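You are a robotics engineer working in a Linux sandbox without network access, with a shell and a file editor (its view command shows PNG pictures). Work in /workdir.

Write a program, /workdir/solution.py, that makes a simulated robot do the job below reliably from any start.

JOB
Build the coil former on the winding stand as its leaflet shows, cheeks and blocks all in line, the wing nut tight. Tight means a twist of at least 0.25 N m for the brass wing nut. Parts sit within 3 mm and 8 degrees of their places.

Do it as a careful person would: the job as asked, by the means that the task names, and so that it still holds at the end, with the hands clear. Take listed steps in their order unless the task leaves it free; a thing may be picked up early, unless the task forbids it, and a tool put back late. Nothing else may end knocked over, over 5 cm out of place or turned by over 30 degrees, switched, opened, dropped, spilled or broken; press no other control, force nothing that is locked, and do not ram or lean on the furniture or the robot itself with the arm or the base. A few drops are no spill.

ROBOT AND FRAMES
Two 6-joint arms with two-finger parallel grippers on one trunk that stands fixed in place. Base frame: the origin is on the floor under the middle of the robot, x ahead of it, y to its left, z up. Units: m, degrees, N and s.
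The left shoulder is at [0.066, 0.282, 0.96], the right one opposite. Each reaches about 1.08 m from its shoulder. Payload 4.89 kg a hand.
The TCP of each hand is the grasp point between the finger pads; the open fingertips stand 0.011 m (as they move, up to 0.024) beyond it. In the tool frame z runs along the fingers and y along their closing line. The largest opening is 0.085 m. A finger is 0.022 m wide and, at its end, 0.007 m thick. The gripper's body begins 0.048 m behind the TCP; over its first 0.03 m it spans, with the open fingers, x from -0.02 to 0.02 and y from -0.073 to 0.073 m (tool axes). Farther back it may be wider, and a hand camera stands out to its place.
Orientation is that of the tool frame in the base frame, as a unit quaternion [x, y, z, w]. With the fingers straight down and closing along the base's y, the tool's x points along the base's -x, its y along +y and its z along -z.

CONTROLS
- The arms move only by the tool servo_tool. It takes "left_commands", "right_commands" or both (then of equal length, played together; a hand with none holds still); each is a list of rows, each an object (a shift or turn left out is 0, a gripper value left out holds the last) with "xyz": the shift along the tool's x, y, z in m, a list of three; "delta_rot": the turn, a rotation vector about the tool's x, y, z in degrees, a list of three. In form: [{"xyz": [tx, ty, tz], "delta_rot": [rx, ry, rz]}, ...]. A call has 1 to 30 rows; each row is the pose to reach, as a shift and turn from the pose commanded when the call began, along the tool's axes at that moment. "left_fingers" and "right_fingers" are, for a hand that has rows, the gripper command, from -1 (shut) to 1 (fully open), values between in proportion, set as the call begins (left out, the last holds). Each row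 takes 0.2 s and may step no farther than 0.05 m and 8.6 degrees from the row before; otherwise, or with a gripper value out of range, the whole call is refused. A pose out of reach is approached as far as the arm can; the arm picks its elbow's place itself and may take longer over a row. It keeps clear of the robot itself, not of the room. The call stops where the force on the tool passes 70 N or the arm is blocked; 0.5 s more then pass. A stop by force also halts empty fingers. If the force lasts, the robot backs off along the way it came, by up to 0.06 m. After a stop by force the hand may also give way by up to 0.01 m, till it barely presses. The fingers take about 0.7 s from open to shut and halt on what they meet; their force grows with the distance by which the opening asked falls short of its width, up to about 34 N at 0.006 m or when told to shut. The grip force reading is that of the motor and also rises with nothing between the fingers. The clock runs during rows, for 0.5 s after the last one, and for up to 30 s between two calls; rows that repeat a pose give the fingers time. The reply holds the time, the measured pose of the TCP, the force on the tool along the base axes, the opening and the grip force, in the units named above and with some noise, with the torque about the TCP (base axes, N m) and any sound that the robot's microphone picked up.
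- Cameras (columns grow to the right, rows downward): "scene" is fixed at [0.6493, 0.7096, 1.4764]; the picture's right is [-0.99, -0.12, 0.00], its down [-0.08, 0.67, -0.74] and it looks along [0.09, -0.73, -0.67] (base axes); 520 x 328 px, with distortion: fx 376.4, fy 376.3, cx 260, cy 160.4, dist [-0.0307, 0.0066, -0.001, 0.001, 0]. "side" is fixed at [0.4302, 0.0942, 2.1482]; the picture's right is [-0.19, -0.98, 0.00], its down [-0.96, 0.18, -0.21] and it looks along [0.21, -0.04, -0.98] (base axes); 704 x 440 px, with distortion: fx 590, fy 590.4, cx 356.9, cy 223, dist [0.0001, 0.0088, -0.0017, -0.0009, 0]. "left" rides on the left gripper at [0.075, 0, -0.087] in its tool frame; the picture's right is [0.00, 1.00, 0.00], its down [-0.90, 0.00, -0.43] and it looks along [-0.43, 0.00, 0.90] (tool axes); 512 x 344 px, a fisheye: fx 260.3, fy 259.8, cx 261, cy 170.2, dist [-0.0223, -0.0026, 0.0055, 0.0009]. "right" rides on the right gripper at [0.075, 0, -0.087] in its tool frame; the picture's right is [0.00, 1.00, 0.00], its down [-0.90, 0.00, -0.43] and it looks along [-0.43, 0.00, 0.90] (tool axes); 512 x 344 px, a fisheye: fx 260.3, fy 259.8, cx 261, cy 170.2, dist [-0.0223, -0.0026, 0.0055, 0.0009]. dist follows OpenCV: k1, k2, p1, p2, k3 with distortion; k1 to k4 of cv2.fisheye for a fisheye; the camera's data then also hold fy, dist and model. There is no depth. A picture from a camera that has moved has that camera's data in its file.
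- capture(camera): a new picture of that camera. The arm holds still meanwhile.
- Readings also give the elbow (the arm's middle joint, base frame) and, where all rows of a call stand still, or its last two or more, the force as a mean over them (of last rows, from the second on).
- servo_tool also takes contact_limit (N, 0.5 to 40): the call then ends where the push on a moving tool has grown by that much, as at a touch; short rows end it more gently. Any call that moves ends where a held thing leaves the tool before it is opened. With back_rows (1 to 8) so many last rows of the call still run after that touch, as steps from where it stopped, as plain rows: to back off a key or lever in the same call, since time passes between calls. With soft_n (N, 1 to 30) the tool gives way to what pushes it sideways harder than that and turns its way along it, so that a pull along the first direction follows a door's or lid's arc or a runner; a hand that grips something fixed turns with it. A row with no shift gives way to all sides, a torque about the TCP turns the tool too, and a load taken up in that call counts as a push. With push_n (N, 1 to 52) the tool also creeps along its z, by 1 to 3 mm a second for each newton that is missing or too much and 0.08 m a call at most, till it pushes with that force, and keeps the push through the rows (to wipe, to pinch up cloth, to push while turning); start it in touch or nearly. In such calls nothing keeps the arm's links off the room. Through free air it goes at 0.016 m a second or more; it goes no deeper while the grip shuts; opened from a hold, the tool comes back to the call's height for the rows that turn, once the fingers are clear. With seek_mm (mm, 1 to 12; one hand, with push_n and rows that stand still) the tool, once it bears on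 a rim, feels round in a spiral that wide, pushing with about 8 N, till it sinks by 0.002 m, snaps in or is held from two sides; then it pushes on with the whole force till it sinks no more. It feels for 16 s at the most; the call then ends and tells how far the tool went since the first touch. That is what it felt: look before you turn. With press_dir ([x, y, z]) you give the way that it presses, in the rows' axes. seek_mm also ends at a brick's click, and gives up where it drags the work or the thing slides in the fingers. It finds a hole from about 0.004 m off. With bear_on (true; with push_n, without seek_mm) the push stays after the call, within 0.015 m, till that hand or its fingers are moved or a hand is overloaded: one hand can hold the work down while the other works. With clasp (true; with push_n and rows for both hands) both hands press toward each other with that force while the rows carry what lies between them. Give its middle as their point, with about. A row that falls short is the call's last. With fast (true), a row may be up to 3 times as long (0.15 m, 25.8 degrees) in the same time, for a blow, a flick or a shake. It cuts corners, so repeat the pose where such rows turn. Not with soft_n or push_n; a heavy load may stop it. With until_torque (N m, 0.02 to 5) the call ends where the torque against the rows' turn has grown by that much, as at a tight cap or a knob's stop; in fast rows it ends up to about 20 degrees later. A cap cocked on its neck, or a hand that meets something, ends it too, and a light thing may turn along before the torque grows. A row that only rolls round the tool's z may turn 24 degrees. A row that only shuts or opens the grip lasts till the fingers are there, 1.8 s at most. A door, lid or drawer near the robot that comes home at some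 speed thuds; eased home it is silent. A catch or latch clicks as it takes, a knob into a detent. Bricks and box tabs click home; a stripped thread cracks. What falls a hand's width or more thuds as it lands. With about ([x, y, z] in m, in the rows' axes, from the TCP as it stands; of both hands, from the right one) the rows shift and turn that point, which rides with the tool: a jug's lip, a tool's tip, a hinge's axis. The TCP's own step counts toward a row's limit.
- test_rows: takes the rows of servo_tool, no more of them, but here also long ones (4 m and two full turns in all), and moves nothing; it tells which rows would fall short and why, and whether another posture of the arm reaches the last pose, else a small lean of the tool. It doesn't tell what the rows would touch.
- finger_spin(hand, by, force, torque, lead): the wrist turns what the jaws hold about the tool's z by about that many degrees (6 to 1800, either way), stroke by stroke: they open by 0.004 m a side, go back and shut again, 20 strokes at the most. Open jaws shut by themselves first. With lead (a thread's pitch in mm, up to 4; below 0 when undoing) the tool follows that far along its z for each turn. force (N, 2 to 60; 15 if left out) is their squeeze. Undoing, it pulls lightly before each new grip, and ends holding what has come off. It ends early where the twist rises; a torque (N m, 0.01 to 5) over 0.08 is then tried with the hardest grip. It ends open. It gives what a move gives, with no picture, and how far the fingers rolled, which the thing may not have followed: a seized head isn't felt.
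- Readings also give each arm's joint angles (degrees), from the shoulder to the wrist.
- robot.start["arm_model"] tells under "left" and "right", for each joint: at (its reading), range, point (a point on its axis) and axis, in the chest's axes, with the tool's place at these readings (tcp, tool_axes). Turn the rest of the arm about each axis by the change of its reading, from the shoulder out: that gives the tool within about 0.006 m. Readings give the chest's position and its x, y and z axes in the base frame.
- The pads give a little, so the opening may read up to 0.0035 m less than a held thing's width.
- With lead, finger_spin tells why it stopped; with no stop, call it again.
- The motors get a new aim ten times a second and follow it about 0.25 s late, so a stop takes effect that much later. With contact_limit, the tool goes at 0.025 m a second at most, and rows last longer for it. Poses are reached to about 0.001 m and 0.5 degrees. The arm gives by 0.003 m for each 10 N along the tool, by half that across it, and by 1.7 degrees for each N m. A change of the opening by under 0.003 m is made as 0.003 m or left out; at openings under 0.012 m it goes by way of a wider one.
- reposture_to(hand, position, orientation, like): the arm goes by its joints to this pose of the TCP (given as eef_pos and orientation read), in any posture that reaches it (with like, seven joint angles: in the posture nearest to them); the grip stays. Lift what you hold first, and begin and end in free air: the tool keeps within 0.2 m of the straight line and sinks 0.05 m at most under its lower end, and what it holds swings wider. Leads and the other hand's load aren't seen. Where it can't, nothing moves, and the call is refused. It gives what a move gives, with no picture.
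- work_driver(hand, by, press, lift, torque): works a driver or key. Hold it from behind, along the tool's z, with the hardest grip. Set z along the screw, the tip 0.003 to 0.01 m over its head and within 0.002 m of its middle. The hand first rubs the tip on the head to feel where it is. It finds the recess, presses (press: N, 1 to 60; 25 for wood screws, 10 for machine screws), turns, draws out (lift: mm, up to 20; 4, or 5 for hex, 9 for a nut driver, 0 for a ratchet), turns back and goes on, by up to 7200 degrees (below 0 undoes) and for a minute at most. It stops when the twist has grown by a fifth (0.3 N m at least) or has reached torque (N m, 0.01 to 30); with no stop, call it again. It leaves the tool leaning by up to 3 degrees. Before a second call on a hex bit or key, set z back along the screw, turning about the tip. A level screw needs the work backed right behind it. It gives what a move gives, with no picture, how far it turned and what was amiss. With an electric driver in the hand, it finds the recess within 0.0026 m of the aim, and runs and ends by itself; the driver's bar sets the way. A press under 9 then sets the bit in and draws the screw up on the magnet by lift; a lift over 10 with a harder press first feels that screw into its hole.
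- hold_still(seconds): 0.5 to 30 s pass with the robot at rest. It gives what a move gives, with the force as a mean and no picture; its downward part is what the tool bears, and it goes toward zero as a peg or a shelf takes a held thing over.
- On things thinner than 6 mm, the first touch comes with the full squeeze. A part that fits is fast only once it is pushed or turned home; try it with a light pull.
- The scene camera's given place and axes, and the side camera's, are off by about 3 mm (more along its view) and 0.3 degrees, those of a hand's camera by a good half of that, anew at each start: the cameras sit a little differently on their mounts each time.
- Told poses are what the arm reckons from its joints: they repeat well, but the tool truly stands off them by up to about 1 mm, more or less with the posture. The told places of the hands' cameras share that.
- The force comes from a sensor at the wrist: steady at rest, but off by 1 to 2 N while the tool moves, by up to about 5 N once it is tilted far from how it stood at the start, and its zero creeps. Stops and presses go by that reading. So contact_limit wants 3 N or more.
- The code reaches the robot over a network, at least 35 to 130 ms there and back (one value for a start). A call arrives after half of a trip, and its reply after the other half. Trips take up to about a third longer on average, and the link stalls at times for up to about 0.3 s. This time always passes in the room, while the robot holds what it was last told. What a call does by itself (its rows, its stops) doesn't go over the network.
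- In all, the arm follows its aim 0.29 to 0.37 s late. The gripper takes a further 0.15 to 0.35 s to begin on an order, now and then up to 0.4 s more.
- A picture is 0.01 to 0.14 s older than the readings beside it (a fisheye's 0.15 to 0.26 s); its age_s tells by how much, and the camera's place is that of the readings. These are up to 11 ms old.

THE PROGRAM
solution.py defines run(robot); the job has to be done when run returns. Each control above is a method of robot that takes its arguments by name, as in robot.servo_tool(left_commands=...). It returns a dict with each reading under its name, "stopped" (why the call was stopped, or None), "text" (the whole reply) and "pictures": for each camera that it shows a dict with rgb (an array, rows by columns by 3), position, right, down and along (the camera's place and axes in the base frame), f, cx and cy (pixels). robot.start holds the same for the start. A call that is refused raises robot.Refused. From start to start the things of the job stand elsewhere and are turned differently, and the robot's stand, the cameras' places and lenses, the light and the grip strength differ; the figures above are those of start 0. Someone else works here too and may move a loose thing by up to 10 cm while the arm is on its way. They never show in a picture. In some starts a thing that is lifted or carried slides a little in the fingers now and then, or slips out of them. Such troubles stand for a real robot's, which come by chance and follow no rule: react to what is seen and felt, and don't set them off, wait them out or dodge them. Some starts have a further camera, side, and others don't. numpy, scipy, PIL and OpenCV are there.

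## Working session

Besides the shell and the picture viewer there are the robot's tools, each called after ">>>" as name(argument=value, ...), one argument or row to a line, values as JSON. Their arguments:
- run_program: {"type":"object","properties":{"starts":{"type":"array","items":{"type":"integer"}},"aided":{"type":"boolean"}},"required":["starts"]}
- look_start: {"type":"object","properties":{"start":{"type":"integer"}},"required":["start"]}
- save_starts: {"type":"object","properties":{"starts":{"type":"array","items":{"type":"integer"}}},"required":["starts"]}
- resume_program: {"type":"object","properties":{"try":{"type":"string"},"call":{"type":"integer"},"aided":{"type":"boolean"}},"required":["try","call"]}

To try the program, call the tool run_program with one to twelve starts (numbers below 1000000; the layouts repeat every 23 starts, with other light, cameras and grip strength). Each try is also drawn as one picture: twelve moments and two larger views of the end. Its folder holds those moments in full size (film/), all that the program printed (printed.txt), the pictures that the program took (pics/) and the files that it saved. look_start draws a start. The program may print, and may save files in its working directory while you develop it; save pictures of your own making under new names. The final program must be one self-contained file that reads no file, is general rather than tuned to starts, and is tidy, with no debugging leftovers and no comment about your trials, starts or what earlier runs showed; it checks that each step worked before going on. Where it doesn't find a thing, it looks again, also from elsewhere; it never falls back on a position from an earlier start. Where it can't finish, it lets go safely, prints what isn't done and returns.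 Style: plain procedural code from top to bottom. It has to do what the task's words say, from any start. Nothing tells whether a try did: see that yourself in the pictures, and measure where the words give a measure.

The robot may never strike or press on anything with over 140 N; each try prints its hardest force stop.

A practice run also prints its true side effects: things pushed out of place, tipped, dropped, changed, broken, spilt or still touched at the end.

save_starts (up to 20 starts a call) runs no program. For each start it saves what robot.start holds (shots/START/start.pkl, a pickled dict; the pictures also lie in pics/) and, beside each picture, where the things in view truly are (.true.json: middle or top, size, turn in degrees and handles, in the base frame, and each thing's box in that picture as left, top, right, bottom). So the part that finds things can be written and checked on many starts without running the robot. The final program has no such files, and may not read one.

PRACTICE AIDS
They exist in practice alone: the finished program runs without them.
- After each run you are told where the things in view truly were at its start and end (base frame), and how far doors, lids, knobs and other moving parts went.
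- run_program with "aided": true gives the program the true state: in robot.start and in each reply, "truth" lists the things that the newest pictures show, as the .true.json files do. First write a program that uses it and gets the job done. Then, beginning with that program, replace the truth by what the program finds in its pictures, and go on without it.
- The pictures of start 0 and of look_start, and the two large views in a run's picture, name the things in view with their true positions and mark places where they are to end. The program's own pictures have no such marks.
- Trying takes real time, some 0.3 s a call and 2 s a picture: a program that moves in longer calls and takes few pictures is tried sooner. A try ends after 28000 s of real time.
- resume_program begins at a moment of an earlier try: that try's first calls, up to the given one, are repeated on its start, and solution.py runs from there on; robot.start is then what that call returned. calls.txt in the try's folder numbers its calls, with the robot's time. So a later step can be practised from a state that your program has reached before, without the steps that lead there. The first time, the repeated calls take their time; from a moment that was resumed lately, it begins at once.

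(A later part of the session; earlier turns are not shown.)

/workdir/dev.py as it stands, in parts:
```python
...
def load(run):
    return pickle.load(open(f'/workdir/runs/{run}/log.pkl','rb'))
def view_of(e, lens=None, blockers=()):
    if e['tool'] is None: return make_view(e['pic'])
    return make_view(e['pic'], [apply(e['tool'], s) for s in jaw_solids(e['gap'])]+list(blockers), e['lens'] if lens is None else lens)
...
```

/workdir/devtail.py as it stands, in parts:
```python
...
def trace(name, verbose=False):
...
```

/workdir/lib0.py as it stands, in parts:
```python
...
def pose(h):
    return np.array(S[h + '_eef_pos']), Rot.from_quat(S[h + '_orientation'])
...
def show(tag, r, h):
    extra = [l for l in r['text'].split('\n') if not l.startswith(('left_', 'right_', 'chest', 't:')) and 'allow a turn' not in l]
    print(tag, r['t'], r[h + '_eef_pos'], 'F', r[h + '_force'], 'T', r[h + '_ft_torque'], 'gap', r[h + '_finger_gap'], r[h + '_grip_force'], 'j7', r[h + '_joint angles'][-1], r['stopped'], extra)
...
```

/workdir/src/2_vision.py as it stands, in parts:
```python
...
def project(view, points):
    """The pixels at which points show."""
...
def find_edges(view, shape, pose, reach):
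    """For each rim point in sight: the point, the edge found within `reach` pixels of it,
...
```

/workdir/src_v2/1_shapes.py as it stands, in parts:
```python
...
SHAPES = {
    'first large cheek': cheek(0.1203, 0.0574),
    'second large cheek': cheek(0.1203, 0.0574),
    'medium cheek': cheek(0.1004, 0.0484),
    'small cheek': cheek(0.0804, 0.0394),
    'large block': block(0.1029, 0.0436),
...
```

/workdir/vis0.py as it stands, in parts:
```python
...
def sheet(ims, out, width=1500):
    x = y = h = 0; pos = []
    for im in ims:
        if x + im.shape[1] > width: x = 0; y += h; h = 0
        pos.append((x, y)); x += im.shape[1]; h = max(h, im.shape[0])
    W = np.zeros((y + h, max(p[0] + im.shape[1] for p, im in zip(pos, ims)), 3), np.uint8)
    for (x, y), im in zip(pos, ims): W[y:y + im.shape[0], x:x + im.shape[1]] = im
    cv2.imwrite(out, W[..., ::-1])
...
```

>>> run_program(
  starts=[2301,2302,2304,2305,2307,2308,2309,2310,2311,2312,2313,2314],
)

```text
start 2301: the program ran to its end; ended at 527 s after 206 calls; force stops 0; side effects: none; picture: runs/018_start2301/film.png
truly, at the start (base frame, m): large former cheek middle [0.876, 0.254, 0.75], turned -22.0 degrees; large former block middle [0.831, -0.135, 0.736], turned -91.0 degrees; large former cheek middle [0.688, 0.207, 0.75], turned -20.0 degrees; medium former block middle [0.942, -0.164, 0.736], turned -5.0 degrees; medium former cheek middle [0.726, 0.31, 0.75], turned -18.0 degrees; small former block middle [0.765, -0.039, 0.736], turned 158.0 degrees; small former cheek middle [0.838, 0.151, 0.75], turned -16.0 degrees; steel clamp collar middle [0.745, -0.216, 0.735], turned 77.0 degrees; brass wing nut middle [0.891, -0.323, 0.742], turned 48.0 degrees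; ribbed parts board middle [0.782, 0.23, 0.739], turned -110.0 degrees
truly, at the end (base frame, m): large former cheek middle [0.85, 0.01, 0.8], turned -90.0 degrees; large former block middle [0.85, 0.01, 0.791], turned 90.0 degrees; large former cheek middle [0.85, 0.01, 0.782], turned 90.0 degrees; medium former block middle [0.917, 0.021, 0.736], turned -89.0 degrees; medium former cheek middle [0.726, 0.31, 0.75], turned -18.0 degrees; small former block middle [0.765, -0.039, 0.736], turned 158.0 degrees; small former cheek middle [0.838, 0.151, 0.75], turned -16.0 degrees; steel clamp collar middle [0.745, -0.216, 0.735], turned 77.0 degrees; brass wing nut middle [0.891, -0.323, 0.742], turned 48.0 degrees
  !! call 102 ['stopped in row 4 (right hand): the held thing left the tool; the commanded pose is now the measured one']
  * put_down ['right'] 103
  * relocate ['medium block'] 105
  !! call 112 ['heard: thud', 'stopped in row 22 (right hand): the held thing left the tool; the commanded pose is now the measured one']
  * put_down ['right'] 113
  * relocate ['medium block'] 115
  * drag ['medium block'] 118
  * relocate ['medium block'] 120
  * drag ['medium block'] 122
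  * relocate ['medium block'] 124
  * drag ['medium block'] 131
  * relocate ['medium block'] 133
  * drag ['medium block'] 140
  * relocate ['medium block'] 142
  * drag ['medium block'] 150
  * relocate ['medium block'] 153
  * drag ['medium block'] 156
  * relocate ['medium block'] 159
  * drag ['medium block'] 162
  * relocate ['medium block'] 165
  * drag ['medium block'] 168
  * relocate ['medium block'] 171
  * drag ['medium block'] 174
  * relocate ['medium block'] 177
  * drag ['medium block'] 179
  * relocate ['medium block'] 181
  * drag ['medium block'] 184
  * relocate ['medium block'] 187
  * drag ['medium block'] 190
  * relocate ['medium block'] 193
  * drag ['medium block'] 196
  * relocate ['medium block'] 199
  * drag ['medium block'] 202
  * relocate ['medium block'] 205
Stopped: the medium block would not go onto the stand. Not done: mounting the medium block, mounting the medium cheek, mounting the small block, mounting the small cheek, mounting the collar, mounting the wing nut, tightening the wing nut.
calls 206 looks 58 real 501 cpu 68

start 2302: the program ran to its end; ended at 727 s after 271 calls; force stops 0; side effects: none; picture: runs/018_start2302/film.png
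truly, at the start (base frame, m): large former cheek middle [0.914, 0.276, 0.75], turned -15.0 degrees; large former block middle [0.847, -0.109, 0.736], turned 28.0 degrees; large former cheek middle [0.733, 0.205, 0.75], turned -13.0 degrees; medium former block middle [0.895, -0.393, 0.736], turned -166.0 degrees; medium former cheek middle [0.758, 0.312, 0.75], turned -11.0 degrees; small former block middle [0.883, -0.227, 0.736], turned -47.0 degrees; small former cheek middle [0.889, 0.169, 0.75], turned -9.0 degrees; steel clamp collar middle [0.733, -0.052, 0.735], turned -76.0 degrees; brass wing nut middle [0.8, -0.281, 0.742], turned -76.0 degrees
truly, at the end (base frame, m): large former cheek middle [0.85, 0.01, 0.8], turned -90.0 degrees; large former block middle [0.85, 0.01, 0.791], turned -90.0 degrees; large former cheek middle [0.85, 0.01, 0.782], turned 90.0 degrees; medium former block middle [0.85, 0.01, 0.809], turned -90.0 degrees; medium former cheek middle [0.85, 0.01, 0.818], turned -90.0 degrees; small former block middle [0.85, 0.01, 0.827], turned 89.0 degrees; small former cheek middle [0.85, 0.01, 0.836], turned -90.0 degrees; steel clamp collar middle [0.85, 0.01, 0.844], turned 50.0 degrees; brass wing nut middle [0.85, 0.01, 0.863], turned 117.0 degrees
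truly, parts that move: brown spares mailer left inner wall turns from 90 (shut) to 0 (open) degrees: -0 at the start, -0 to -0 on the way, -0 at the end; brown spares mailer left wall top turns from 90 (shut) to 0 (open) degrees: -0 at the start, -0 to -0 on the way, -0 at the end; brown spares mailer left outer wall turns from 90 (shut) to 0 (open) degrees: -0 at the start, -0 to -0 on the way, -0 at the end; brown spares mailer left back ear turns from 90 (shut) to 0 (open) degrees: 0 at the start, 0 to 0 on the way, 0 at the end; brown spares mailer left lid wing turns from 90 (shut) to 0 (open) degrees: 0 at the start, 0 to 0 on the way, 0 at the end; brown spares mailer left front ear turns from 90 (shut) to 0 (open) degrees: -0 at the start, -0 to -0 on the way, -0 at the end
  touch short -1.6 seen 0.77 [ 0.3 -0.2 -0. ] 0.0
  on stand wing nut 0.60 <[  0.2  -0.  127.4] yaw 99.6 tilt 0.2>
  !! call 262 ['stopped in row 3 (left hand): the held thing left the tool; the commanded pose is now the measured one']
  twist 0.74 2
  !! call 264 ['stopped in row 1 (left hand): the held thing left the tool; the commanded pose is now the measured one']
  on stand wing nut 0.71 <[  0.    0.  118.6] yaw 27.0 tilt 0.0>
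The coil former is built and its wing nut is tight.
calls 271 looks 44 real 628 cpu 41

start 2304: the program ran to its end; ended at 807 s after 293 calls; force stops 0; side effects: none; picture: runs/018_start2304/film.png
truly, at the start (base frame, m): large former cheek middle [0.932, 0.208, 0.75], turned -4.0 degrees; large former block middle [0.685, -0.245, 0.736], turned -117.0 degrees; large former cheek middle [0.769, 0.103, 0.75], turned -2.0 degrees; medium former block middle [0.966, -0.275, 0.736], turned -87.0 degrees; medium former cheek middle [0.773, 0.213, 0.75], turned 0.0 degrees; small former block middle [0.771, -0.06, 0.736], turned 3.0 degrees; small former cheek middle [0.929, 0.098, 0.75], turned 2.0 degrees; steel clamp collar middle [0.918, -0.039, 0.735], turned 17.0 degrees; brass wing nut middle [0.644, -0.44, 0.742], turned 55.0 degrees
truly, at the end (base frame, m): large former cheek middle [0.85, -0.09, 0.8], turned -94.0 degrees; large former block middle [0.85, -0.09, 0.791], turned 88.0 degrees; large former cheek middle [0.85, -0.091, 0.782], turned 90.0 degrees; medium former block middle [0.85, -0.09, 0.809], turned -92.0 degrees; medium former cheek middle [0.85, -0.09, 0.818], turned 89.0 degrees; small former block middle [0.85, -0.09, 0.827], turned -91.0 degrees; small former cheek middle [0.85, -0.09, 0.836], turned -91.0 degrees; steel clamp collar middle [0.85, -0.09, 0.844], turned -129.0 degrees; brass wing nut middle [0.85, -0.09, 0.863], turned 122.0 degrees
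truly, parts that move: brown spares mailer left inner wall turns from 90 (shut) to 0 (open) degrees: -0 at the start, -0 to -0 on the way, -0 at the end; brown spares mailer left wall top turns from 90 (shut) to 0 (open) degrees: -0 at the start, -0 to -0 on the way, -0 at the end; brown spares mailer left front ear turns from 90 (shut) to 0 (open) degrees: -0 at the start, -0 to -0 on the way, -0 at the end; brown spares mailer left outer wall turns from 90 (shut) to 0 (open) degrees: -0 at the start, -0 to -0 on the way, -0 at the end; brown spares mailer left back ear turns from 90 (shut) to 0 (open) degrees: 0 at the start, 0 to 0 on the way, 0 at the end
  * drag ['collar'] 158
  * relocate ['collar'] 161
  * drag ['collar'] 172
  * relocate ['collar'] 175
  touch short -1.7 seen 0.72 [-0.1 -0.4 -0. ] 0.2
  on stand wing nut 0.79 <[  0.   -0.  126.4] yaw 99.6 tilt 0.1>
  twist 0.57 0
  !! call 286 ['stopped in row 1 (right hand): the held thing left the tool; the commanded pose is now the measured one']
  on stand wing nut 0.72 <[  0.    0.1 118.7] yaw 32.1 tilt 0.1>
The coil former is built and its wing nut is tight.
calls 293 looks 49 real 707 cpu 52

start 2305: the program ran to its end; ended at 596 s after 236 calls; force stops 0; side effects: none; picture: runs/018_start2305/film.png
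truly, at the start (base frame, m): large former cheek middle [0.845, 0.277, 0.75], turned 25.0 degrees; large former block middle [1.009, -0.265, 0.736], turned 124.0 degrees; large former cheek middle [0.752, 0.106, 0.75], turned 27.0 degrees; medium former block middle [0.775, -0.213, 0.736], turned 92.0 degrees; medium former cheek middle [0.702, 0.205, 0.75], turned 29.0 degrees; small former block middle [0.687, -0.104, 0.736], turned 52.0 degrees; small former cheek middle [0.895, 0.179, 0.75], turned 31.0 degrees; steel clamp collar middle [0.818, -0.109, 0.735], turned -38.0 degrees; brass wing nut middle [0.834, -0.232, 0.742], turned -74.0 degrees
truly, at the end (base frame, m): large former cheek middle [0.85, 0.01, 0.8], turned -90.0 degrees; large former block middle [0.85, 0.01, 0.791], turned -90.0 degrees; large former cheek middle [0.85, 0.01, 0.782], turned -90.0 degrees; medium former block middle [0.85, 0.01, 0.809], turned 90.0 degrees; medium former cheek middle [0.85, 0.01, 0.818], turned 90.0 degrees; small former block middle [0.85, 0.009, 0.827], turned 90.0 degrees; small former cheek middle [0.85, 0.01, 0.836], turned -90.0 degrees; steel clamp collar middle [0.85, 0.01, 0.843], turned -175.0 degrees; brass wing nut middle [0.85, 0.01, 0.866], turned -90.0 degrees
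truly, parts that move: brown spares mailer left inner wall turns from 90 (shut) to 0 (open) degrees: -0 at the start, -0 to -0 on the way, -0 at the end; brown spares mailer left wall top turns from 90 (shut) to 0 (open) degrees: -0 at the start, -0 to -0 on the way, -0 at the end; brown spares mailer left lid wing turns from 90 (shut) to 0 (open) degrees: 0 at the start, 0 to 0 on the way, 0 at the end; brown spares mailer left back ear turns from 90 (shut) to 0 (open) degrees: 0 at the start, 0 to 0 on the way, 0 at the end; brown spares mailer left outer wall turns from 90 (shut) to 0 (open) degrees: -0 at the start, -0 to -0 on the way, -0 at the end
  touch short -3.8 seen 0.81 [ 0.3 -0.8  0.1] 0.2
  on stand wing nut 0.63 <[  0.1   0.1 128. ] yaw 99.6 tilt 0.1>
Stopped: row 1 steps farther than a row can; nothing moved. Not done: tightening the wing nut.
calls 236 looks 43 real 571 cpu 42

start 2307: the program ran to its end; ended at 732 s after 271 calls; force stops 0; side effects: none; picture: runs/018_start2307/film.png
truly, at the start (base frame, m): large former cheek middle [0.84, 0.351, 0.75], turned 17.0 degrees; large former block middle [0.717, -0.313, 0.736], turned 172.0 degrees; large former cheek middle [0.724, 0.195, 0.75], turned 19.0 degrees; medium former block middle [0.674, 0.008, 0.736], turned 48.0 degrees; medium former cheek middle [0.689, 0.299, 0.75], turned 21.0 degrees; small former block middle [1.007, -0.317, 0.736], turned 114.0 degrees; small former cheek middle [0.876, 0.247, 0.75], turned 23.0 degrees; steel clamp collar middle [0.971, -0.12, 0.735], turned -150.0 degrees; brass wing nut middle [0.75, -0.133, 0.742], turned -17.0 degrees; ribbed parts board middle [0.782, 0.273, 0.739], turned -71.0 degrees
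truly, at the end (base frame, m): large former cheek middle [0.85, 0.059, 0.782], turned 90.0 degrees; large former block middle [0.85, 0.059, 0.791], turned 90.0 degrees; large former cheek middle [0.85, 0.06, 0.8], turned 90.0 degrees; medium former block middle [0.85, 0.06, 0.809], turned -91.0 degrees; medium former cheek middle [0.85, 0.059, 0.818], turned 90.0 degrees; small former block middle [0.85, 0.059, 0.827], turned -91.0 degrees; small former cheek middle [0.85, 0.06, 0.836], turned -91.0 degrees; steel clamp collar middle [0.85, 0.06, 0.844], turned -127.0 degrees; brass wing nut middle [0.85, 0.06, 0.863], turned 135.0 degrees
truly, parts that move: brown spares mailer left inner wall turns from 90 (shut) to 0 (open) degrees: -0 at the start, -0 to -0 on the way, -0 at the end; brown spares mailer left lid wing turns from 90 (shut) to 0 (open) degrees: 0 at the start, 0 to 0 on the way, 0 at the end; brown spares mailer left back ear turns from 90 (shut) to 0 (open) degrees: 0 at the start, 0 to 0 on the way, 0 at the end; brown spares mailer left wall top turns from 90 (shut) to 0 (open) degrees: -0 at the start, -0 to -0 on the way, -0 at the end; brown spares mailer left outer wall turns from 90 (shut) to 0 (open) degrees: -0 at the start, -0 to -0 on the way, -0 at the end; brown spares mailer left front ear turns from 90 (shut) to 0 (open) degrees: -0 at the start, -0 to -0 on the way, -0 at the end
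  touch short -0.1 seen 0.73 [ 0.5 -0.5 -0. ] 0.7
  on stand wing nut 0.69 <[  0.    0.2 126.6] yaw 99.8 tilt 0.1>
  twist 0.58 0
  !! call 264 ['stopped in row 1 (left hand): the held thing left the tool; the commanded pose is now the measured one']
  on stand wing nut 0.71 <[ -0.1   0.2 117.6] yaw 45.0 tilt 0.3>
The coil former is built and its wing nut is tight.
calls 271 looks 46 real 646 cpu 41

start 2308: the program ran to its end; ended at 767 s after 277 calls; force stops 0; side effects: none; picture: runs/018_start2308/film.png
truly, at the start (base frame, m): large former cheek middle [0.838, 0.215, 0.75], turned 11.0 degrees; large former block middle [0.811, -0.257, 0.736], turned -27.0 degrees; large former cheek middle [0.706, 0.072, 0.75], turned 13.0 degrees; medium former block middle [0.662, -0.039, 0.736], turned -176.0 degrees; medium former cheek middle [0.682, 0.179, 0.75], turned 15.0 degrees; small former block middle [0.853, -0.157, 0.736], turned -1.0 degrees; small former cheek middle [0.862, 0.108, 0.75], turned 17.0 degrees; steel clamp collar middle [1.049, -0.316, 0.735], turned 25.0 degrees; brass wing nut middle [0.65, -0.125, 0.742], turned -49.0 degrees; ribbed parts board middle [0.772, 0.143, 0.739], turned -77.0 degrees
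truly, at the end (base frame, m): large former cheek middle [0.85, -0.041, 0.782], turned 90.0 degrees; large former block middle [0.85, -0.04, 0.791], turned -90.0 degrees; large former cheek middle [0.85, -0.04, 0.8], turned 90.0 degrees; medium former block middle [0.85, -0.041, 0.809], turned 89.0 degrees; medium former cheek middle [0.85, -0.04, 0.818], turned 89.0 degrees; small former block middle [0.85, -0.04, 0.827], turned -91.0 degrees; small former cheek middle [0.85, -0.041, 0.836], turned -91.0 degrees; steel clamp collar middle [0.85, -0.04, 0.844], turned 52.0 degrees; brass wing nut middle [0.85, -0.04, 0.863], turned 133.0 degrees
truly, parts that move: brown spares mailer left inner wall turns from 90 (shut) to 0 (open) degrees: -0 at the start, -0 to -0 on the way, -0 at the end; brown spares mailer left wall top turns from 90 (shut) to 0 (open) degrees: -0 at the start, -0 to -0 on the way, -0 at the end; brown spares mailer left lid wing turns from 90 (shut) to 0 (open) degrees: 0 at the start, 0 to 0 on the way, 0 at the end; brown spares mailer left back ear turns from 90 (shut) to 0 (open) degrees: 0 at the start, 0 to 0 on the way, 0 at the end
  * drag ['collar'] 162
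  * relocate ['collar'] 164
  touch short 0.1 seen 0.75 [-0.1 -0.3 -0. ] 0.7
  on stand wing nut 0.74 <[ -0.    0.1 126.3] yaw 100.2 tilt 0.2>
  twist 0.47 0
  !! call 269 ['stopped in row 1 (right hand): the held thing left the tool; the commanded pose is now the measured one']
  on stand wing nut 0.70 <[ -0.1   0.2 117.4] yaw 44.9 tilt 0.0>
The coil former is built and its wing nut is tight.
calls 277 looks 45 real 688 cpu 42

start 2309: the program ran to its end; ended at 665 s after 266 calls; force stops 0; side effects: none; picture: runs/018_start2309/film.png
truly, at the start (base frame, m): large former cheek middle [0.875, 0.208, 0.75], turned -1.0 degrees; large former block middle [0.91, -0.252, 0.736], turned 107.0 degrees; large former cheek middle [0.717, 0.096, 0.75], turned 1.0 degrees; medium former block middle [0.93, -0.006, 0.736], turned 143.0 degrees; medium former cheek middle [0.715, 0.206, 0.75], turned 3.0 degrees; small former block middle [0.671, -0.33, 0.736], turned -83.0 degrees; small former cheek middle [0.877, 0.098, 0.75], turned 5.0 degrees; steel clamp collar middle [0.715, 0.007, 0.735], turned -159.0 degrees; brass wing nut middle [0.77, -0.245, 0.742], turned -54.0 degrees; ribbed parts board middle [0.796, 0.152, 0.739], turned -89.0 degrees
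truly, at the end (base frame, m): large former cheek middle [0.85, -0.09, 0.8], turned -90.0 degrees; large former block middle [0.85, -0.09, 0.791], turned -90.0 degrees; large former cheek middle [0.85, -0.09, 0.782], turned 90.0 degrees; medium former block middle [0.85, -0.09, 0.809], turned -90.0 degrees; medium former cheek middle [0.85, -0.09, 0.818], turned 90.0 degrees; small former block middle [0.85, -0.09, 0.827], turned -91.0 degrees; small former cheek middle [0.85, -0.09, 0.836], turned -91.0 degrees; steel clamp collar middle [0.85, -0.09, 0.844], turned -179.0 degrees; brass wing nut middle [0.85, -0.09, 0.863], turned 84.0 degrees
truly, parts that move: brown spares mailer left inner wall turns from 90 (shut) to 0 (open) degrees: -0 at the start, -0 to -0 on the way, -0 at the end; brown spares mailer left wall top turns from 90 (shut) to 0 (open) degrees: -0 at the start, -0 to -0 on the way, -0 at the end; brown spares mailer left outer wall turns from 90 (shut) to 0 (open) degrees: -0 at the start, -0 to -0 on the way, -0 at the end; brown spares mailer left front ear turns from 90 (shut) to 0 (open) degrees: -0 at the start, -0 to -0 on the way, -0 at the end; brown spares mailer left back ear turns from 90 (shut) to 0 (open) degrees: 0 at the start, 0 to 0 on the way, 0 at the end
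  touch short -2.0 seen 0.75 [-0.3 -0.4 -0. ] 0.9
  on stand wing nut 0.75 <[  0.1   0.  128.4] yaw 99.9 tilt 0.1>
  twist 0.56 0
  !! call 259 ['stopped in row 1 (right hand): the held thing left the tool; the commanded pose is now the measured one']
  on stand wing nut 0.67 <[ -0.    0.1 119.5] yaw -5.6 tilt 0.1>
The coil former is built and its wing nut is tight.
calls 266 looks 45 real 603 cpu 42

start 2310: the program ran to its end; ended at 716 s after 271 calls; force stops 0; side effects: none; picture: runs/018_start2310/film.png
truly, at the start (base frame, m): large former cheek middle [0.886, 0.309, 0.75], turned -3.0 degrees; large former block middle [0.75, -0.256, 0.736], turned 153.0 degrees; large former cheek middle [0.725, 0.202, 0.75], turned -1.0 degrees; medium former block middle [0.739, 0.072, 0.736], turned 8.0 degrees; medium former cheek middle [0.727, 0.312, 0.75], turned 1.0 degrees; small former block middle [0.725, -0.077, 0.736], turned 170.0 degrees; small former cheek middle [0.885, 0.199, 0.75], turned 3.0 degrees; steel clamp collar middle [0.729, 0.009, 0.735], turned 30.0 degrees; brass wing nut middle [0.894, -0.145, 0.742], turned -174.0 degrees; ribbed parts board middle [0.806, 0.256, 0.739], turned -91.0 degrees
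truly, at the end (base frame, m): large former cheek middle [0.85, 0.06, 0.8], turned -91.0 degrees; large former block middle [0.85, 0.06, 0.791], turned 90.0 degrees; large former cheek middle [0.85, 0.06, 0.782], turned 90.0 degrees; medium former block middle [0.85, 0.06, 0.809], turned -90.0 degrees; medium former cheek middle [0.85, 0.059, 0.818], turned 89.0 degrees; small former block middle [0.85, 0.059, 0.827], turned 89.0 degrees; small former cheek middle [0.85, 0.06, 0.836], turned 89.0 degrees; steel clamp collar middle [0.85, 0.06, 0.844], turned 5.0 degrees; brass wing nut middle [0.85, 0.06, 0.863], turned 129.0 degrees
truly, parts that move: brown spares mailer left inner wall turns from 90 (shut) to 0 (open) degrees: -0 at the start, -0 to -0 on the way, -0 at the end; brown spares mailer left wall top turns from 90 (shut) to 0 (open) degrees: -0 at the start, -0 to -0 on the way, -0 at the end; brown spares mailer left outer wall turns from 90 (shut) to 0 (open) degrees: -0 at the start, -0 to -0 on the way, -0 at the end; brown spares mailer left back ear turns from 90 (shut) to 0 (open) degrees: 0 at the start, 0 to 0 on the way, 0 at the end; brown spares mailer left front ear turns from 90 (shut) to 0 (open) degrees: -0 at the start, -0 to -0 on the way, -0 at the end
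  touch short -0.8 seen 0.83 [-0.4  0.8 -0. ] 2.5
  on stand wing nut 0.73 <[ -0.2   0.1 126.7] yaw 101.8 tilt 0.1>
  twist 0.57 0
  !! call 264 ['stopped in row 1 (left hand): the held thing left the tool; the commanded pose is now the measured one']
  on stand wing nut 0.65 <[ -0.1   0.2 118.6] yaw 39.8 tilt 0.1>
The coil former is built and its wing nut is tight.
calls 271 looks 45 real 664 cpu 40

start 2311: the program ran to its end; ended at 714 s after 276 calls; force stops 0; side effects: none; picture: runs/018_start2311/film.png
truly, at the start (base frame, m): large former cheek middle [0.933, 0.322, 0.75], turned -15.0 degrees; large former block middle [0.848, -0.061, 0.736], turned 88.0 degrees; large former cheek middle [0.752, 0.251, 0.75], turned -13.0 degrees; medium former block middle [0.733, 0.085, 0.736], turned 161.0 degrees; medium former cheek middle [0.777, 0.358, 0.75], turned -11.0 degrees; small former block middle [0.66, -0.039, 0.736], turned -174.0 degrees; small former cheek middle [0.908, 0.215, 0.75], turned -9.0 degrees; steel clamp collar middle [0.789, -0.254, 0.735], turned 25.0 degrees; brass wing nut middle [1.025, -0.21, 0.742], turned -115.0 degrees
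truly, at the end (base frame, m): large former cheek middle [0.85, 0.06, 0.8], turned -90.0 degrees; large former block middle [0.85, 0.059, 0.791], turned -90.0 degrees; large former cheek middle [0.85, 0.06, 0.782], turned 90.0 degrees; medium former block middle [0.85, 0.059, 0.809], turned -90.0 degrees; medium former cheek middle [0.85, 0.06, 0.818], turned 90.0 degrees; small former block middle [0.85, 0.06, 0.827], turned -90.0 degrees; small former cheek middle [0.85, 0.059, 0.836], turned -90.0 degrees; steel clamp collar middle [0.85, 0.06, 0.844], turned -180.0 degrees; brass wing nut middle [0.85, 0.06, 0.863], turned 82.0 degrees
truly, parts that move: brown spares mailer left inner wall turns from 90 (shut) to 0 (open) degrees: -0 at the start, -0 to -0 on the way, -0 at the end; brown spares mailer left lid wing turns from 90 (shut) to 0 (open) degrees: 0 at the start, 0 to 0 on the way, 0 at the end; brown spares mailer left wall top turns from 90 (shut) to 0 (open) degrees: -0 at the start, -0 to -0 on the way, -0 at the end; brown spares mailer left outer wall turns from 90 (shut) to 0 (open) degrees: -0 at the start, -0 to -0 on the way, -0 at the end; brown spares mailer left back ear turns from 90 (shut) to 0 (open) degrees: 0 at the start, 0 to 0 on the way, 0 at the end
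  * relocate ['large block'] 63
  touch short -0.0 seen 0.71 [-0.6 -0.1  0. ] 0.3
  on stand wing nut 0.73 <[ -0.1  -0.  127.1] yaw 99.6 tilt 0.0>
  twist 0.87 1
  !! call 269 ['stopped in row 1 (left hand): the held thing left the tool; the commanded pose is now the measured one']
  on stand wing nut 0.73 <[ -0.   -0.  118.5] yaw 170.9 tilt 0.0>
The coil former is built and its wing nut is tight.
calls 276 looks 46 real 640 cpu 42

start 2312: the program ran to its end; ended at 659 s after 261 calls; force stops 0; side effects: none; picture: runs/018_start2312/film.png
truly, at the start (base frame, m): large former cheek middle [0.858, 0.32, 0.75], turned 7.0 degrees; large former block middle [0.833, -0.142, 0.736], turned -7.0 degrees; large former cheek middle [0.717, 0.187, 0.75], turned 9.0 degrees; medium former block middle [0.984, -0.275, 0.736], turned -65.0 degrees; medium former cheek middle [0.7, 0.295, 0.75], turned 11.0 degrees; small former block middle [0.665, -0.17, 0.736], turned -137.0 degrees; small former cheek middle [0.875, 0.211, 0.75], turned 13.0 degrees; steel clamp collar middle [0.727, -0.017, 0.735], turned -61.0 degrees; brass wing nut middle [0.807, -0.368, 0.742], turned 172.0 degrees; ribbed parts board middle [0.787, 0.253, 0.739], turned -81.0 degrees
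truly, at the end (base frame, m): large former cheek middle [0.85, 0.01, 0.8], turned -90.0 degrees; large former block middle [0.85, 0.01, 0.791], turned -89.0 degrees; large former cheek middle [0.85, 0.01, 0.782], turned 90.0 degrees; medium former block middle [0.85, 0.01, 0.809], turned 90.0 degrees; medium former cheek middle [0.85, 0.01, 0.818], turned 90.0 degrees; small former block middle [0.85, 0.01, 0.827], turned -90.0 degrees; small former cheek middle [0.85, 0.01, 0.836], turned 90.0 degrees; steel clamp collar middle [0.85, 0.01, 0.844], turned 140.0 degrees; brass wing nut middle [0.85, 0.01, 0.863], turned 112.0 degrees
truly, parts that move: brown spares mailer left inner wall turns from 90 (shut) to 0 (open) degrees: -0 at the start, -0 to -0 on the way, -0 at the end; brown spares mailer left wall top turns from 90 (shut) to 0 (open) degrees: -0 at the start, -0 to -0 on the way, -0 at the end; brown spares mailer left outer wall turns from 90 (shut) to 0 (open) degrees: -0 at the start, -0 to -0 on the way, -0 at the end; brown spares mailer left back ear turns from 90 (shut) to 0 (open) degrees: 0 at the start, 0 to 0 on the way, 0 at the end; brown spares mailer left lid wing turns from 90 (shut) to 0 (open) degrees: 0 at the start, 0 to 0 on the way, 0 at the end
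  touch short 1.0 seen 0.72 [-0.5  0.   0.1] 1.0
  on stand wing nut 0.73 <[  0.3   0.2 128.8] yaw 100.3 tilt 0.2>
  twist 0.54 0
  !! call 252 ['stopped in row 1 (left hand): the held thing left the tool; the commanded pose is now the measured one']
  on stand wing nut 0.62 <[  0.    0.2 119.1] yaw 21.4 tilt 0.0>
The coil former is built and its wing nut is tight.
calls 261 looks 45 real 595 cpu 42

start 2313: the program ran to its end; ended at 761 s after 295 calls; force stops 0; side effects: none; picture: runs/018_start2313/film.png
truly, at the start (base frame, m): large former cheek middle [0.851, 0.322, 0.75], turned 5.0 degrees; large former block middle [0.741, 0.037, 0.736], turned 108.0 degrees; large former cheek middle [0.706, 0.192, 0.75], turned 7.0 degrees; medium former block middle [0.689, -0.188, 0.736], turned -75.0 degrees; medium former cheek middle [0.692, 0.302, 0.75], turned 9.0 degrees; small former block middle [0.775, -0.215, 0.736], turned -38.0 degrees; small former cheek middle [0.864, 0.213, 0.75], turned 11.0 degrees; steel clamp collar middle [0.723, -0.354, 0.735], turned -75.0 degrees; brass wing nut middle [0.879, -0.211, 0.742], turned -32.0 degrees; ribbed parts board middle [0.778, 0.257, 0.739], turned -83.0 degrees
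truly, at the end (base frame, m): large former cheek middle [0.85, 0.06, 0.8], turned -89.0 degrees; large former block middle [0.85, 0.06, 0.791], turned -90.0 degrees; large former cheek middle [0.85, 0.06, 0.782], turned 90.0 degrees; medium former block middle [0.85, 0.06, 0.809], turned -90.0 degrees; medium former cheek middle [0.85, 0.06, 0.818], turned 90.0 degrees; small former block middle [0.85, 0.06, 0.827], turned -90.0 degrees; small former cheek middle [0.85, 0.06, 0.836], turned 90.0 degrees; steel clamp collar middle [0.85, 0.06, 0.844], turned 85.0 degrees; brass wing nut middle [0.85, 0.06, 0.863], turned 119.0 degrees
truly, parts that move: brown spares mailer left inner wall turns from 90 (shut) to 0 (open) degrees: -0 at the start, -0 to -0 on the way, -0 at the end; brown spares mailer left wall top turns from 90 (shut) to 0 (open) degrees: -0 at the start, -0 to -0 on the way, -0 at the end; brown spares mailer left outer wall turns from 90 (shut) to 0 (open) degrees: -0 at the start, -0 to -0 on the way, -0 at the end; brown spares mailer left back ear turns from 90 (shut) to 0 (open) degrees: 0 at the start, 0 to 0 on the way, 0 at the end; brown spares mailer left front ear turns from 90 (shut) to 0 (open) degrees: -0 at the start, -0 to -0 on the way, -0 at the end; brown spares mailer left lid wing turns from 90 (shut) to 0 (open) degrees: 0 at the start, 0 to 0 on the way, 0 at the end
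  touch short -0.2 seen 0.79 [-0.1 -0.1 -0. ] 0.3
  on stand wing nut 0.54 <[  0.3   0.1 125.6] yaw 99.0 tilt 0.2>
  twist 0.5 0
  !! call 288 ['stopped in row 1 (left hand): the held thing left the tool; the commanded pose is now the measured one']
  on stand wing nut 0.53 <[ -0.    0.3 115.5] yaw 29.7 tilt 0.2>
The coil former is built and its wing nut is tight.
calls 295 looks 45 real 673 cpu 41

start 2314: the program ran to its end; ended at 583 s after 231 calls; force stops 0; side effects: none; picture: runs/018_start2314/film.png
truly, at the start (base frame, m): large former cheek middle [0.9, 0.142, 0.75], turned 3.0 degrees; large former block middle [0.783, -0.262, 0.736], turned 13.0 degrees; large former cheek middle [0.75, 0.019, 0.75], turned 5.0 degrees; medium former block middle [0.676, -0.235, 0.736], turned -112.0 degrees; medium former cheek middle [0.74, 0.128, 0.75], turned 7.0 degrees; small former block middle [0.768, -0.399, 0.736], turned -26.0 degrees; small former cheek middle [0.909, 0.033, 0.75], turned 9.0 degrees; steel clamp collar middle [0.933, -0.163, 0.735], turned 77.0 degrees; brass wing nut middle [0.817, -0.174, 0.742], turned -6.0 degrees
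truly, at the end (base frame, m): large former cheek middle [0.85, -0.091, 0.8], turned 90.0 degrees; large former block middle [0.85, -0.09, 0.791], turned -90.0 degrees; large former cheek middle [0.85, -0.09, 0.782], turned -91.0 degrees; medium former block middle [0.85, -0.091, 0.809], turned -90.0 degrees; medium former cheek middle [0.85, -0.09, 0.818], turned 89.0 degrees; small former block middle [0.768, -0.399, 0.736], turned -26.0 degrees; small former cheek middle [0.909, 0.033, 0.75], turned 9.0 degrees; steel clamp collar middle [0.933, -0.163, 0.735], turned 77.0 degrees; brass wing nut middle [0.817, -0.174, 0.742], turned -6.0 degrees
truly, parts that move: brown spares mailer left inner wall turns from 90 (shut) to 0 (open) degrees: -0 at the start, -0 to -0 on the way, -0 at the end; brown spares mailer left wall top turns from 90 (shut) to 0 (open) degrees: -0 at the start, -0 to -0 on the way, -0 at the end; brown spares mailer left front ear turns from 90 (shut) to 0 (open) degrees: -0 at the start, -0 to -0 on the way, -0 at the end; brown spares mailer left outer wall turns from 90 (shut) to 0 (open) degrees: -0 at the start, -0 to -0 on the way, -0 at the end; brown spares mailer left back ear turns from 90 (shut) to 0 (open) degrees: 0 at the start, 0 to 0 on the way, 0 at the end
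  * drag ['small block'] 133
  * relocate ['small block'] 136
  * drag ['small block'] 139
  * relocate ['small block'] 142
  * drag ['small block'] 150
  * relocate ['small block'] 153
  * drag ['small block'] 156
  * relocate ['small block'] 159
  * drag ['small block'] 162
  * relocate ['small block'] 165
  * drag ['small block'] 168
  * relocate ['small block'] 171
  * drag ['small block'] 174
  * relocate ['small block'] 177
  * drag ['small block'] 180
  * relocate ['small block'] 183
  * drag ['small block'] 186
  * relocate ['small block'] 189
  * drag ['small block'] 191
  * relocate ['small block'] 194
  * drag ['small block'] 197
  * relocate ['small block'] 200
  * drag ['small block'] 207
  * relocate ['small block'] 209
  * drag ['small block'] 211
  * relocate ['small block'] 213
  * drag ['small block'] 215
  * relocate ['small block'] 217
  * drag ['small block'] 224
  * relocate ['small block'] 226
  * drag ['small block'] 228
  * relocate ['small block'] 230
Stopped: the small block would not go onto the stand. Not done: mounting the small block, mounting the small cheek, mounting the collar, mounting the wing nut, tightening the wing nut.
calls 231 looks 64 real 549 cpu 71
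```

```bash
cd /workdir; cat > tr.sh <<'E'
#!/bin/bash
grep -v '^best_grip' runs/$1/trace.txt | sed -e 's/(\(left\|right\) hand): the force on the tool changed.*/touch/' -e 's/; the commanded pose.*//' | cut -c1-230
E
chmod +x tr.sh; ./tr.sh 018_start2305 | tail -12; echo; ./tr.sh 018_start2314 | grep -A32 'mount(medium cheek)'; ./tr.sh 018_start2314 | grep -B12 -m1 '^survey'
```

```text
   [call 227] t 574.8 left 3 [0.8504, 0.0095, 0.8842] F [-0.6, 0.3, -0.3] T [-0.04, -0.04, -0.03] gap 0.0688 0.0 j7 -105.4 
set_gap(left) @227 -> 0.0688
   [call 228] t 577.6 left 11 [0.8504, 0.0088, 0.8842] F [-0.5, -0.5, -0.3] T [0.07, -0.06, -0.01] gap 0.0688 0.0 j7 106.5 
   [call 229] t 579.5 left 3 [0.8504, 0.009, 0.8839] F [-0.4, -0.4, 0.2] T [0.05, -0.06, -0.03] gap 0.0288 0.0 j7 106.5 
set_gap(left) @229 -> 0.0288
   [call 230] t 582.6 left 12 [0.8498, 0.0088, 0.8831] F [-1.7, 0.8, -1.2] T [-0.13, -0.06, 0.03] gap 0.0292 0.7 j7 -114.9 
   [call 231] t 583.4 left 1 [0.8511, 0.0088, 0.8828] F [-0.6, -0.6, 0.1] T [0.07, -0.07, 0.0] gap 0.0288 0.1 j7 -104.8 
   [call 232] t 585.3 left 3 [0.8511, 0.0089, 0.8827] F [-0.7, -0.5, 0.2] T [0.06, -0.09, 0.0] gap 0.0676 0.0 j7 -104.8 
set_gap(left) @232 -> 0.0676
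   [call 233] t 588.4 left 11 [0.8494, 0.0098, 0.8842] F [-0.8, 0.4, -0.3] T [-0.07, -0.11, -0.01] gap 0.0676 0.0 j7 106.8 
   [call 234] t 590.4 left 3 [0.8494, 0.0097, 0.8843] F [-0.6, 0.4, -0.2] T [-0.08, -0.1, 0.0] gap 0.0288 0.1 j7 106.8 
set_gap(left) @234 -> 0.0288

mount(medium cheek) @125 -> None
best_drag(small block) @125 -> [right, <[566.9  64.7 773.9] yaw -140.0 tilt 180.0>, [ 0. -0.  0.]]
   [call 126] t 334.3 left 19 [0.521, 0.3301, 1.1707] F [0.3, 0.0, -0.6] T [0.0, 0.01, -0.04] gap 0.0853 0.1 j7 -43.3 
   [call 127] t 338.6 right 18 [0.5668, 0.0641, 0.8136] F [-0.2, -0.5, 0.9] T [0.06, -0.01, -0.01] gap 0.0853 0.0 j7 -7.4 
   [look 32 call 128] right ['mount', 'f', 'drag']
  recheck small block seen 0.80 colour 0.56 round 0.59 <[582.7  64.6 746.5] yaw 89.4 tilt 64.2> 14
recheck(small block) @128 -> True
   [call 129] t 339.9 right 1 [0.5633, 0.0647, 0.7973] F [0.3, -0.2, 0.8] T [0.03, 0.06, -0.02] gap 0.0853 0.1 j7 -7.4 
   [call 130] t 342.4 right 3 [0.5634, 0.0646, 0.7973] F [0.4, -0.1, 0.6] T [0.0, 0.07, -0.02] gap 0.0 31.4 j7 -7.4 
set_gap(right) @130 -> 0.0000
   [call 131] t 345.1 right 10 [0.5635, 0.0646, 0.7775] F [-0.4, -0.4, 0.7] T [0.05, -0.06, 0.0] gap 0.0 31.0 j7 -6.7 
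feel_to(right) @131 -> -0.0000
   [call 132] t 347.8 right 10 [0.6033, 0.0652, 0.7774] F [-0.2, -0.5, 0.2] T [0.06, 0.0, -0.01] gap 0.0 31.7 j7 -8.4 
   [call 133] t 349.4 right 5 [0.6033, 0.0647, 0.8175] F [0.2, -0.5, 0.5] T [0.08, 0.02, -0.05] gap 0.0 31.6 j7 -8.4 
drag(small block) @133 -> None
   [look 33 call 136] left ['f', 'relocate', 'look_at']
  recheck small block seen 0.83 colour 0.71 round 0.14 <[585.   29.8 745.2] yaw 89.8 tilt 80.1> 24
recheck(small block) @136 -> True
relocate(small block) @136 -> None
best_drag(small block) @136 -> [right, <[565.9  29.9 778.9] yaw -160.0 tilt 180.0>, [ 0. -0.  0.]]
   [call 137] t 361.9 left 12 [0.5204, 0.3304, 1.1701] F [-0.6, -0.1, -0.8] T [0.0, -0.1, 0.0] gap 0.0853 0.1 j7 -43.5 
   [call 138] t 365.8 right 15 [0.5671, 0.0301, 0.8191] F [0.1, -0.2, 0.8] T [0.05, 0.0, 0.0] gap 0.0848 0.0 j7 10.1 
   [look 34 call 139] right ['mount', 'f', 'drag']
  recheck small block seen 0.80 colour 0.36 round 0.36 <[582.9  70.  744.4] yaw 90.3 tilt 61.5> 17
recheck(small block) @139 -> True
drag(small block) @139 -> None
   [look 35 call 142] left ['f', 'relocate', 'look_at']
  recheck small block seen 0.80 colour 0.50 round 0.08 <[572.3  66.3 745. ] yaw 89.9 tilt 70.7> 21
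recheck(small block) @142 -> True
relocate(small block) @142 -> None
best_drag(small block) @142 -> [right, <[553.   66.3 779.6] yaw -140.0 tilt 180.0>, [ 0. -0.  0.]]
   [call 143] t 378.1 left 12 [0.5179, 0.3304, 1.1693] F [-0.5, 0.2, -0.5] T [-0.03, -0.08, -0.03] gap 0.0853 0.0 j7 -43.3 
   [call 144] t 382.5 right 18 [0.5532, 0.0652, 0.8193] F [0.0, -0.5, 0.6] T [0.08, 0.01, -0.02] gap 0.0848 0.1 j7 -6.6 
   [look 16 call 35] right ['f', 'survey', 'look_at']
   [look 17 call 37] right ['f', 'survey', 'look_at']
   [look 18 call 40] left ['f', 'survey', 'look_at']
   [look 19 call 43] right ['survey', 'assign', 'look_at']
  recheck wing nut seen 0.93 colour 1.00 round 0.43 <[ 819.6 -160.3  741.5] yaw -5.9 tilt 90.0> 4
recheck(wing nut) @43 -> True
   [look 20 call 46] left ['survey', 'assign', 'look_at']
  recheck small block seen 0.76 colour 0.93 round 0.26 <[585.9  64.7 742.8] yaw 89.9 tilt 90.0> 13
recheck(small block) @46 -> True
   [look 21 call 49] right ['survey', 'assign', 'look_at']
  recheck collar seen 0.84 colour 1.00 round 0.13 <[ 935.8 -162.   730. ] yaw 71.6 tilt 0.0> 14
recheck(collar) @49 -> True
survey() @49 -> None
```

```bash
cd /workdir && ./tr.sh 018_start2301 | grep -A110 'mount(second large cheek)' | grep -v 'seen -\?0\.[0-3]'
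```

```text
mount(second large cheek) @95 -> None
   [look 26 call 98] right ['f', 'pick', 'approach']
  recheck medium block seen 0.99 colour 1.00 round 0.00 <[ 942.4 -163.8  730. ] yaw -4.1 tilt 0.0> 3
recheck(medium block) @98 -> True
   [call 100] t 263.4 right 9 [0.9356, -0.1635, 0.7568] F [0.9, 1.0, -0.9] T [-0.13, 0.05, -0.06] gap 0.0525 0.1 j7 -167.8 
feel_to(right) @100 -> -0.0004
   [call 101] t 265.3 right 3 [0.9356, -0.1635, 0.7568] F [1.1, 0.8, -1.0] T [-0.08, 0.07, -0.06] gap 0.0352 30.8 j7 -168.1 
set_gap(right) @101 -> 0.0352
   [call 102] t 266.8 right 4 [0.9355, -0.1635, 0.7864] F [0.3, 0.7, -1.2] T [-0.09, -0.03, -0.06] gap 0.0 23.6 j7 -168.1 stopped in row 4 (right hand): the held thing left the tool
pick(medium block) @102 -> right
   [call 103] t 268.2 right 3 [0.9356, -0.1635, 0.7866] F [0.5, 0.8, -1.3] T [-0.1, 0.0, -0.06] gap 0.0 23.7 j7 -168.1 
set_gap(right) @103 -> 0.0000
put_down(right) @103 -> None
deliver(right) @103 -> False
   [look 27 call 105] right ['f', 'relocate', 'look_at']
  recheck medium block seen 0.95 colour 1.00 round 0.00 <[ 942.7 -163.9  730. ] yaw 174.7 tilt 0.0> 4
recheck(medium block) @105 -> True
relocate(medium block) @105 -> None
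   [look 28 call 107] right ['f', 'pick', 'approach']
  recheck medium block seen 0.99 colour 1.00 round 0.00 <[ 942.7 -163.9  730.1] yaw 175.2 tilt 0.0> 3
recheck(medium block) @107 -> True
   [call 109] t 283.6 right 9 [0.9363, -0.1639, 0.7573] F [0.5, 0.4, -0.5] T [-0.04, 0.03, -0.03] gap 0.0525 0.1 j7 -167.4 
feel_to(right) @109 -> 0.0001
   [call 110] t 285.3 right 3 [0.9363, -0.1638, 0.7574] F [0.8, 0.6, -0.6] T [-0.07, 0.09, -0.03] gap 0.0348 30.7 j7 -167.4 
set_gap(right) @110 -> 0.0348
pick(medium block) @111 -> right
   [call 112] t 292.6 right 30 [0.9053, -0.102, 0.9801] F [1.2, 0.1, -0.1] T [0.0, 0.15, 0.02] gap 0.0 22.4 j7 -69.0 heard: thud stopped in row 22 (right hand): the held thing left the tool
   [call 113] t 293.9 right 3 [0.9052, -0.1022, 0.9802] F [1.3, 0.1, 0.0] T [0.01, 0.17, 0.02] gap 0.0 21.6 j7 -69.1 
set_gap(right) @113 -> 0.0000
put_down(right) @113 -> None
deliver(right) @113 -> False
   [look 29 call 115] right ['f', 'relocate', 'look_at']
  recheck medium block seen 0.61 colour 0.84 round 0.11 <[911.7  21.9 750.5] yaw 87.2 tilt 57.9> 10
recheck(medium block) @115 -> True
relocate(medium block) @115 -> None
best_drag(medium block) @115 -> [left, <[917.8  21.2 800.7] yaw 160.0 tilt 160.0>, [0. 0. 0.]]
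   [call 116] t 303.1 right 15 [0.519, -0.3296, 1.1684] F [1.2, 0.3, -0.7] T [0.01, 0.13, 0.0] gap 0.0851 0.0 j7 -42.7 
   [call 117] t 308.5 left 22 [0.9176, 0.0219, 0.8393] F [-0.3, -0.8, 1.8] T [0.13, 0.03, 0.08] gap 0.0851 0.0 j7 -3.4 
   [look 30 call 118] left ['mount', 'f', 'drag']
  recheck medium block seen 0.51 colour 0.56 round 0.03 <[916.8  22.2 731.4] yaw 90.6 tilt 0.1> 9
  recheck medium block seen 0.41 colour 0.89 round 0.03 <[911.1  21.9 750.5] yaw 86.6 tilt 57.9> 9
recheck(medium block) @118 -> False
drag(medium block) @118 -> None
   [look 31 call 120] left ['f', 'relocate', 'look_at']
  recheck medium block seen 0.70 colour 0.99 round 0.30 <[841.1  99.2 749.4] yaw 159.2 tilt 71.5> 19
recheck(medium block) @120 -> True
relocate(medium block) @120 -> None
best_drag(medium block) @120 -> [left, <[827.1  81.2 789.9] yaw 180.0 tilt 140.0>, [0. 0. 0.]]
   [call 121] t 315.0 left 10 [0.827, 0.0806, 0.8307] F [0.5, -0.7, 1.8] T [0.07, 0.2, 0.09] gap 0.0851 0.1 j7 13.6 
   [look 32 call 122] left ['mount', 'f', 'drag']
  recheck medium block seen 0.53 colour 0.59 round 0.19 <[819.2  92.4 768.9] yaw 161.0 tilt 60.7> 8
  recheck medium block seen 0.51 colour 0.90 round 0.27 <[813.6 100.5 758.5] yaw 165.2 tilt 60.8> 8
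recheck(medium block) @122 -> False
drag(medium block) @122 -> None
   [look 33 call 124] left ['f', 'relocate', 'look_at']
  recheck medium block seen 0.79 colour 0.98 round 0.34 <[756.5 133.1 749.5] yaw 159.6 tilt 83.3> 18
recheck(medium block) @124 -> True
relocate(medium block) @124 -> None
best_drag(medium block) @124 -> [left, <[749.9 115.3 786.6] yaw 160.0 tilt 180.0>, [0. 0. 0.]]
   [call 125] t 320.9 left 4 [0.7491, 0.1153, 0.8259] F [0.2, -0.4, 1.1] T [0.07, 0.02, 0.0] gap 0.0851 0.1 j7 -6.7 
   [look 34 call 126] left ['mount', 'f', 'drag']
  recheck medium block seen 0.85 colour 1.00 round 0.50 <[753.4 132.4 760.9] yaw 159.5 tilt 83.8> 13
recheck(medium block) @126 -> True
   [call 127] t 322.2 left 1 [0.7474, 0.1142, 0.8181] F [-0.1, -0.4, 1.6] T [0.07, -0.04, 0.01] gap 0.0851 0.1 j7 -6.0 
   [call 128] t 324.8 left 3 [0.7473, 0.1141, 0.8179] F [-0.2, -0.3, 1.8] T [0.03, -0.04, 0.02] gap 0.0 25.0 j7 -6.0 
set_gap(left) @128 -> 0.0000
   [call 129] t 327.5 left 10 [0.747, 0.1151, 0.7985] F [-0.2, -0.9, 1.2] T [0.13, -0.03, 0.01] gap 0.0 25.0 j7 -6.4 
feel_to(left) @129 -> 0.0004
   [call 130] t 330.3 left 10 [0.7611, 0.1524, 0.7984] F [0.0, -0.7, 1.1] T [0.08, -0.02, 0.0] gap 0.0 24.9 j7 -9.5 
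   [call 131] t 332.0 left 5 [0.7605, 0.1525, 0.8378] F [0.1, -0.7, 0.6] T [0.09, 0.01, -0.01] gap 0.0 24.9 j7 -9.5 
drag(medium block) @131 -> None
   [look 35 call 133] left ['f', 'relocate', 'look_at']
  recheck medium block seen 0.80 colour 0.78 round 0.40 <[693.4 157.8 749.7] yaw 159.8 tilt 93.2> 24
recheck(medium block) @133 -> True
relocate(medium block) @133 -> None
best_drag(medium block) @133 -> [left, <[686.9 139.9 785.6] yaw 160.0 tilt 180.0>, [0. 0. 0.]]
   [call 134] t 336.8 left 4 [0.6865, 0.1399, 0.8262] F [-0.5, -1.0, 1.1] T [0.15, -0.08, 0.01] gap 0.0851 0.1 j7 -7.3 
   [look 36 call 135] left ['mount', 'f', 'drag']
  recheck medium block seen 0.83 colour 0.98 round 0.50 <[694.9 153.5 767.7] yaw 160.0 tilt 84.2> 17
recheck(medium block) @135 -> True
   [call 136] t 338.1 left 1 [0.6888, 0.136, 0.8228] F [-0.2, -0.5, 1.7] T [0.06, -0.02, 0.01] gap 0.0851 0.1 j7 -7.0 
   [call 137] t 340.3 left 3 [0.6888, 0.136, 0.8228] F [-0.1, -0.4, 1.5] T [0.05, -0.01, 0.01] gap 0.0 24.9 j7 -7.0 
set_gap(left) @137 -> 0.0000
   [call 138] t 343.0 left 10 [0.6885, 0.1352, 0.8036] F [-0.4, -0.6, 1.4] T [0.09, -0.06, 0.02] gap 0.0 24.9 j7 -6.9 
feel_to(left) @138 -> 0.0001
   [call 139] t 346.0 left 11 [0.7022, 0.1732, 0.8035] F [-0.5, -0.9, 1.1] T [0.12, -0.09, 0.01] gap 0.0 24.3 j7 -10.3 
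   [call 140] t 347.7 left 5 [0.7023, 0.1733, 0.8437] F [-0.5, -0.2, 0.8] T [0.03, -0.08, -0.02] gap 0.0 24.7 j7 -10.3 
drag(medium block) @140 -> None
   [look 37 call 142] left ['f', 'relocate', 'look_at']
  recheck medium block seen 0.80 colour 0.93 round 0.43 <[649.1 271.  745.1] yaw 69.6 tilt 93.2> 20
recheck(medium block) @142 -> True
relocate(medium block) @142 -> None
best_drag(medium block) @142 -> [right, <[632.8 278.9 783.6] yaw -140.0 tilt 160.0>, [ 0. -0.  0.]]
   [call 143] t 353.8 left 11 [0.5204, 0.33, 1.1703] F [-0.5, -0.8, 0.5] T [0.11, -0.04, 0.09] gap 0.0851 0.1 j7 -43.3 
   [call 144] t 359.4 right 24 [0.6304, 0.2804, 0.8259] F [1.1, -0.1, 0.0] T [0.04, 0.14, 0.04] gap 0.0851 0.0 j7 2.1 
   [look 38 call 145] right ['mount', 'f', 'drag']
  recheck medium block seen 0.81 colour 0.98 round 0.45 <[644.6 273.1 747. ] yaw 69.8 tilt 64.3> 16
recheck(medium block) @145 -> True
```

```bash
cd /workdir && cat > show.py <<'E'
exec(open('dev.py').read())
# show.py run i[:name] ...
L=load(sys.argv[1]); ims=[]
for a in sys.argv[2:]:
    i=int(a.split(':')[0]); e=L[i]; v=view_of(e); im=cv2.resize(e['pic']['rgb'],None,fx=1.35,fy=1.35,interpolation=cv2.INTER_CUBIC)
    if ':' in a:
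        n=a.split(':')[1]; nx=L[min(i+1,len(L)-1)]; p=nx['places'].get(n)
        if p is not None:
            P,E,_,c,d=find_edges(v,SHAPES[n],p,1.5)
            for q in project(v,P): cv2.circle(im,tuple(np.round((q+.5)*1.35-.5).astype(int).tolist()),0,(255,0,255),-1)
    cv2.putText(im,str(i),(5,20),0,.7,(255,255,0),2); ims.append(im)
sheet(ims,'v/a.png')
E
python3 show.py 018_start2314 16 17 18 "20:small block" "32:small block" "33:small block"; cp v/a.png v/b.png; python3 show.py 018_start2301 "29:medium block" "30:medium block" "31:medium block" "34:medium block"
```

```text
(no output)
```

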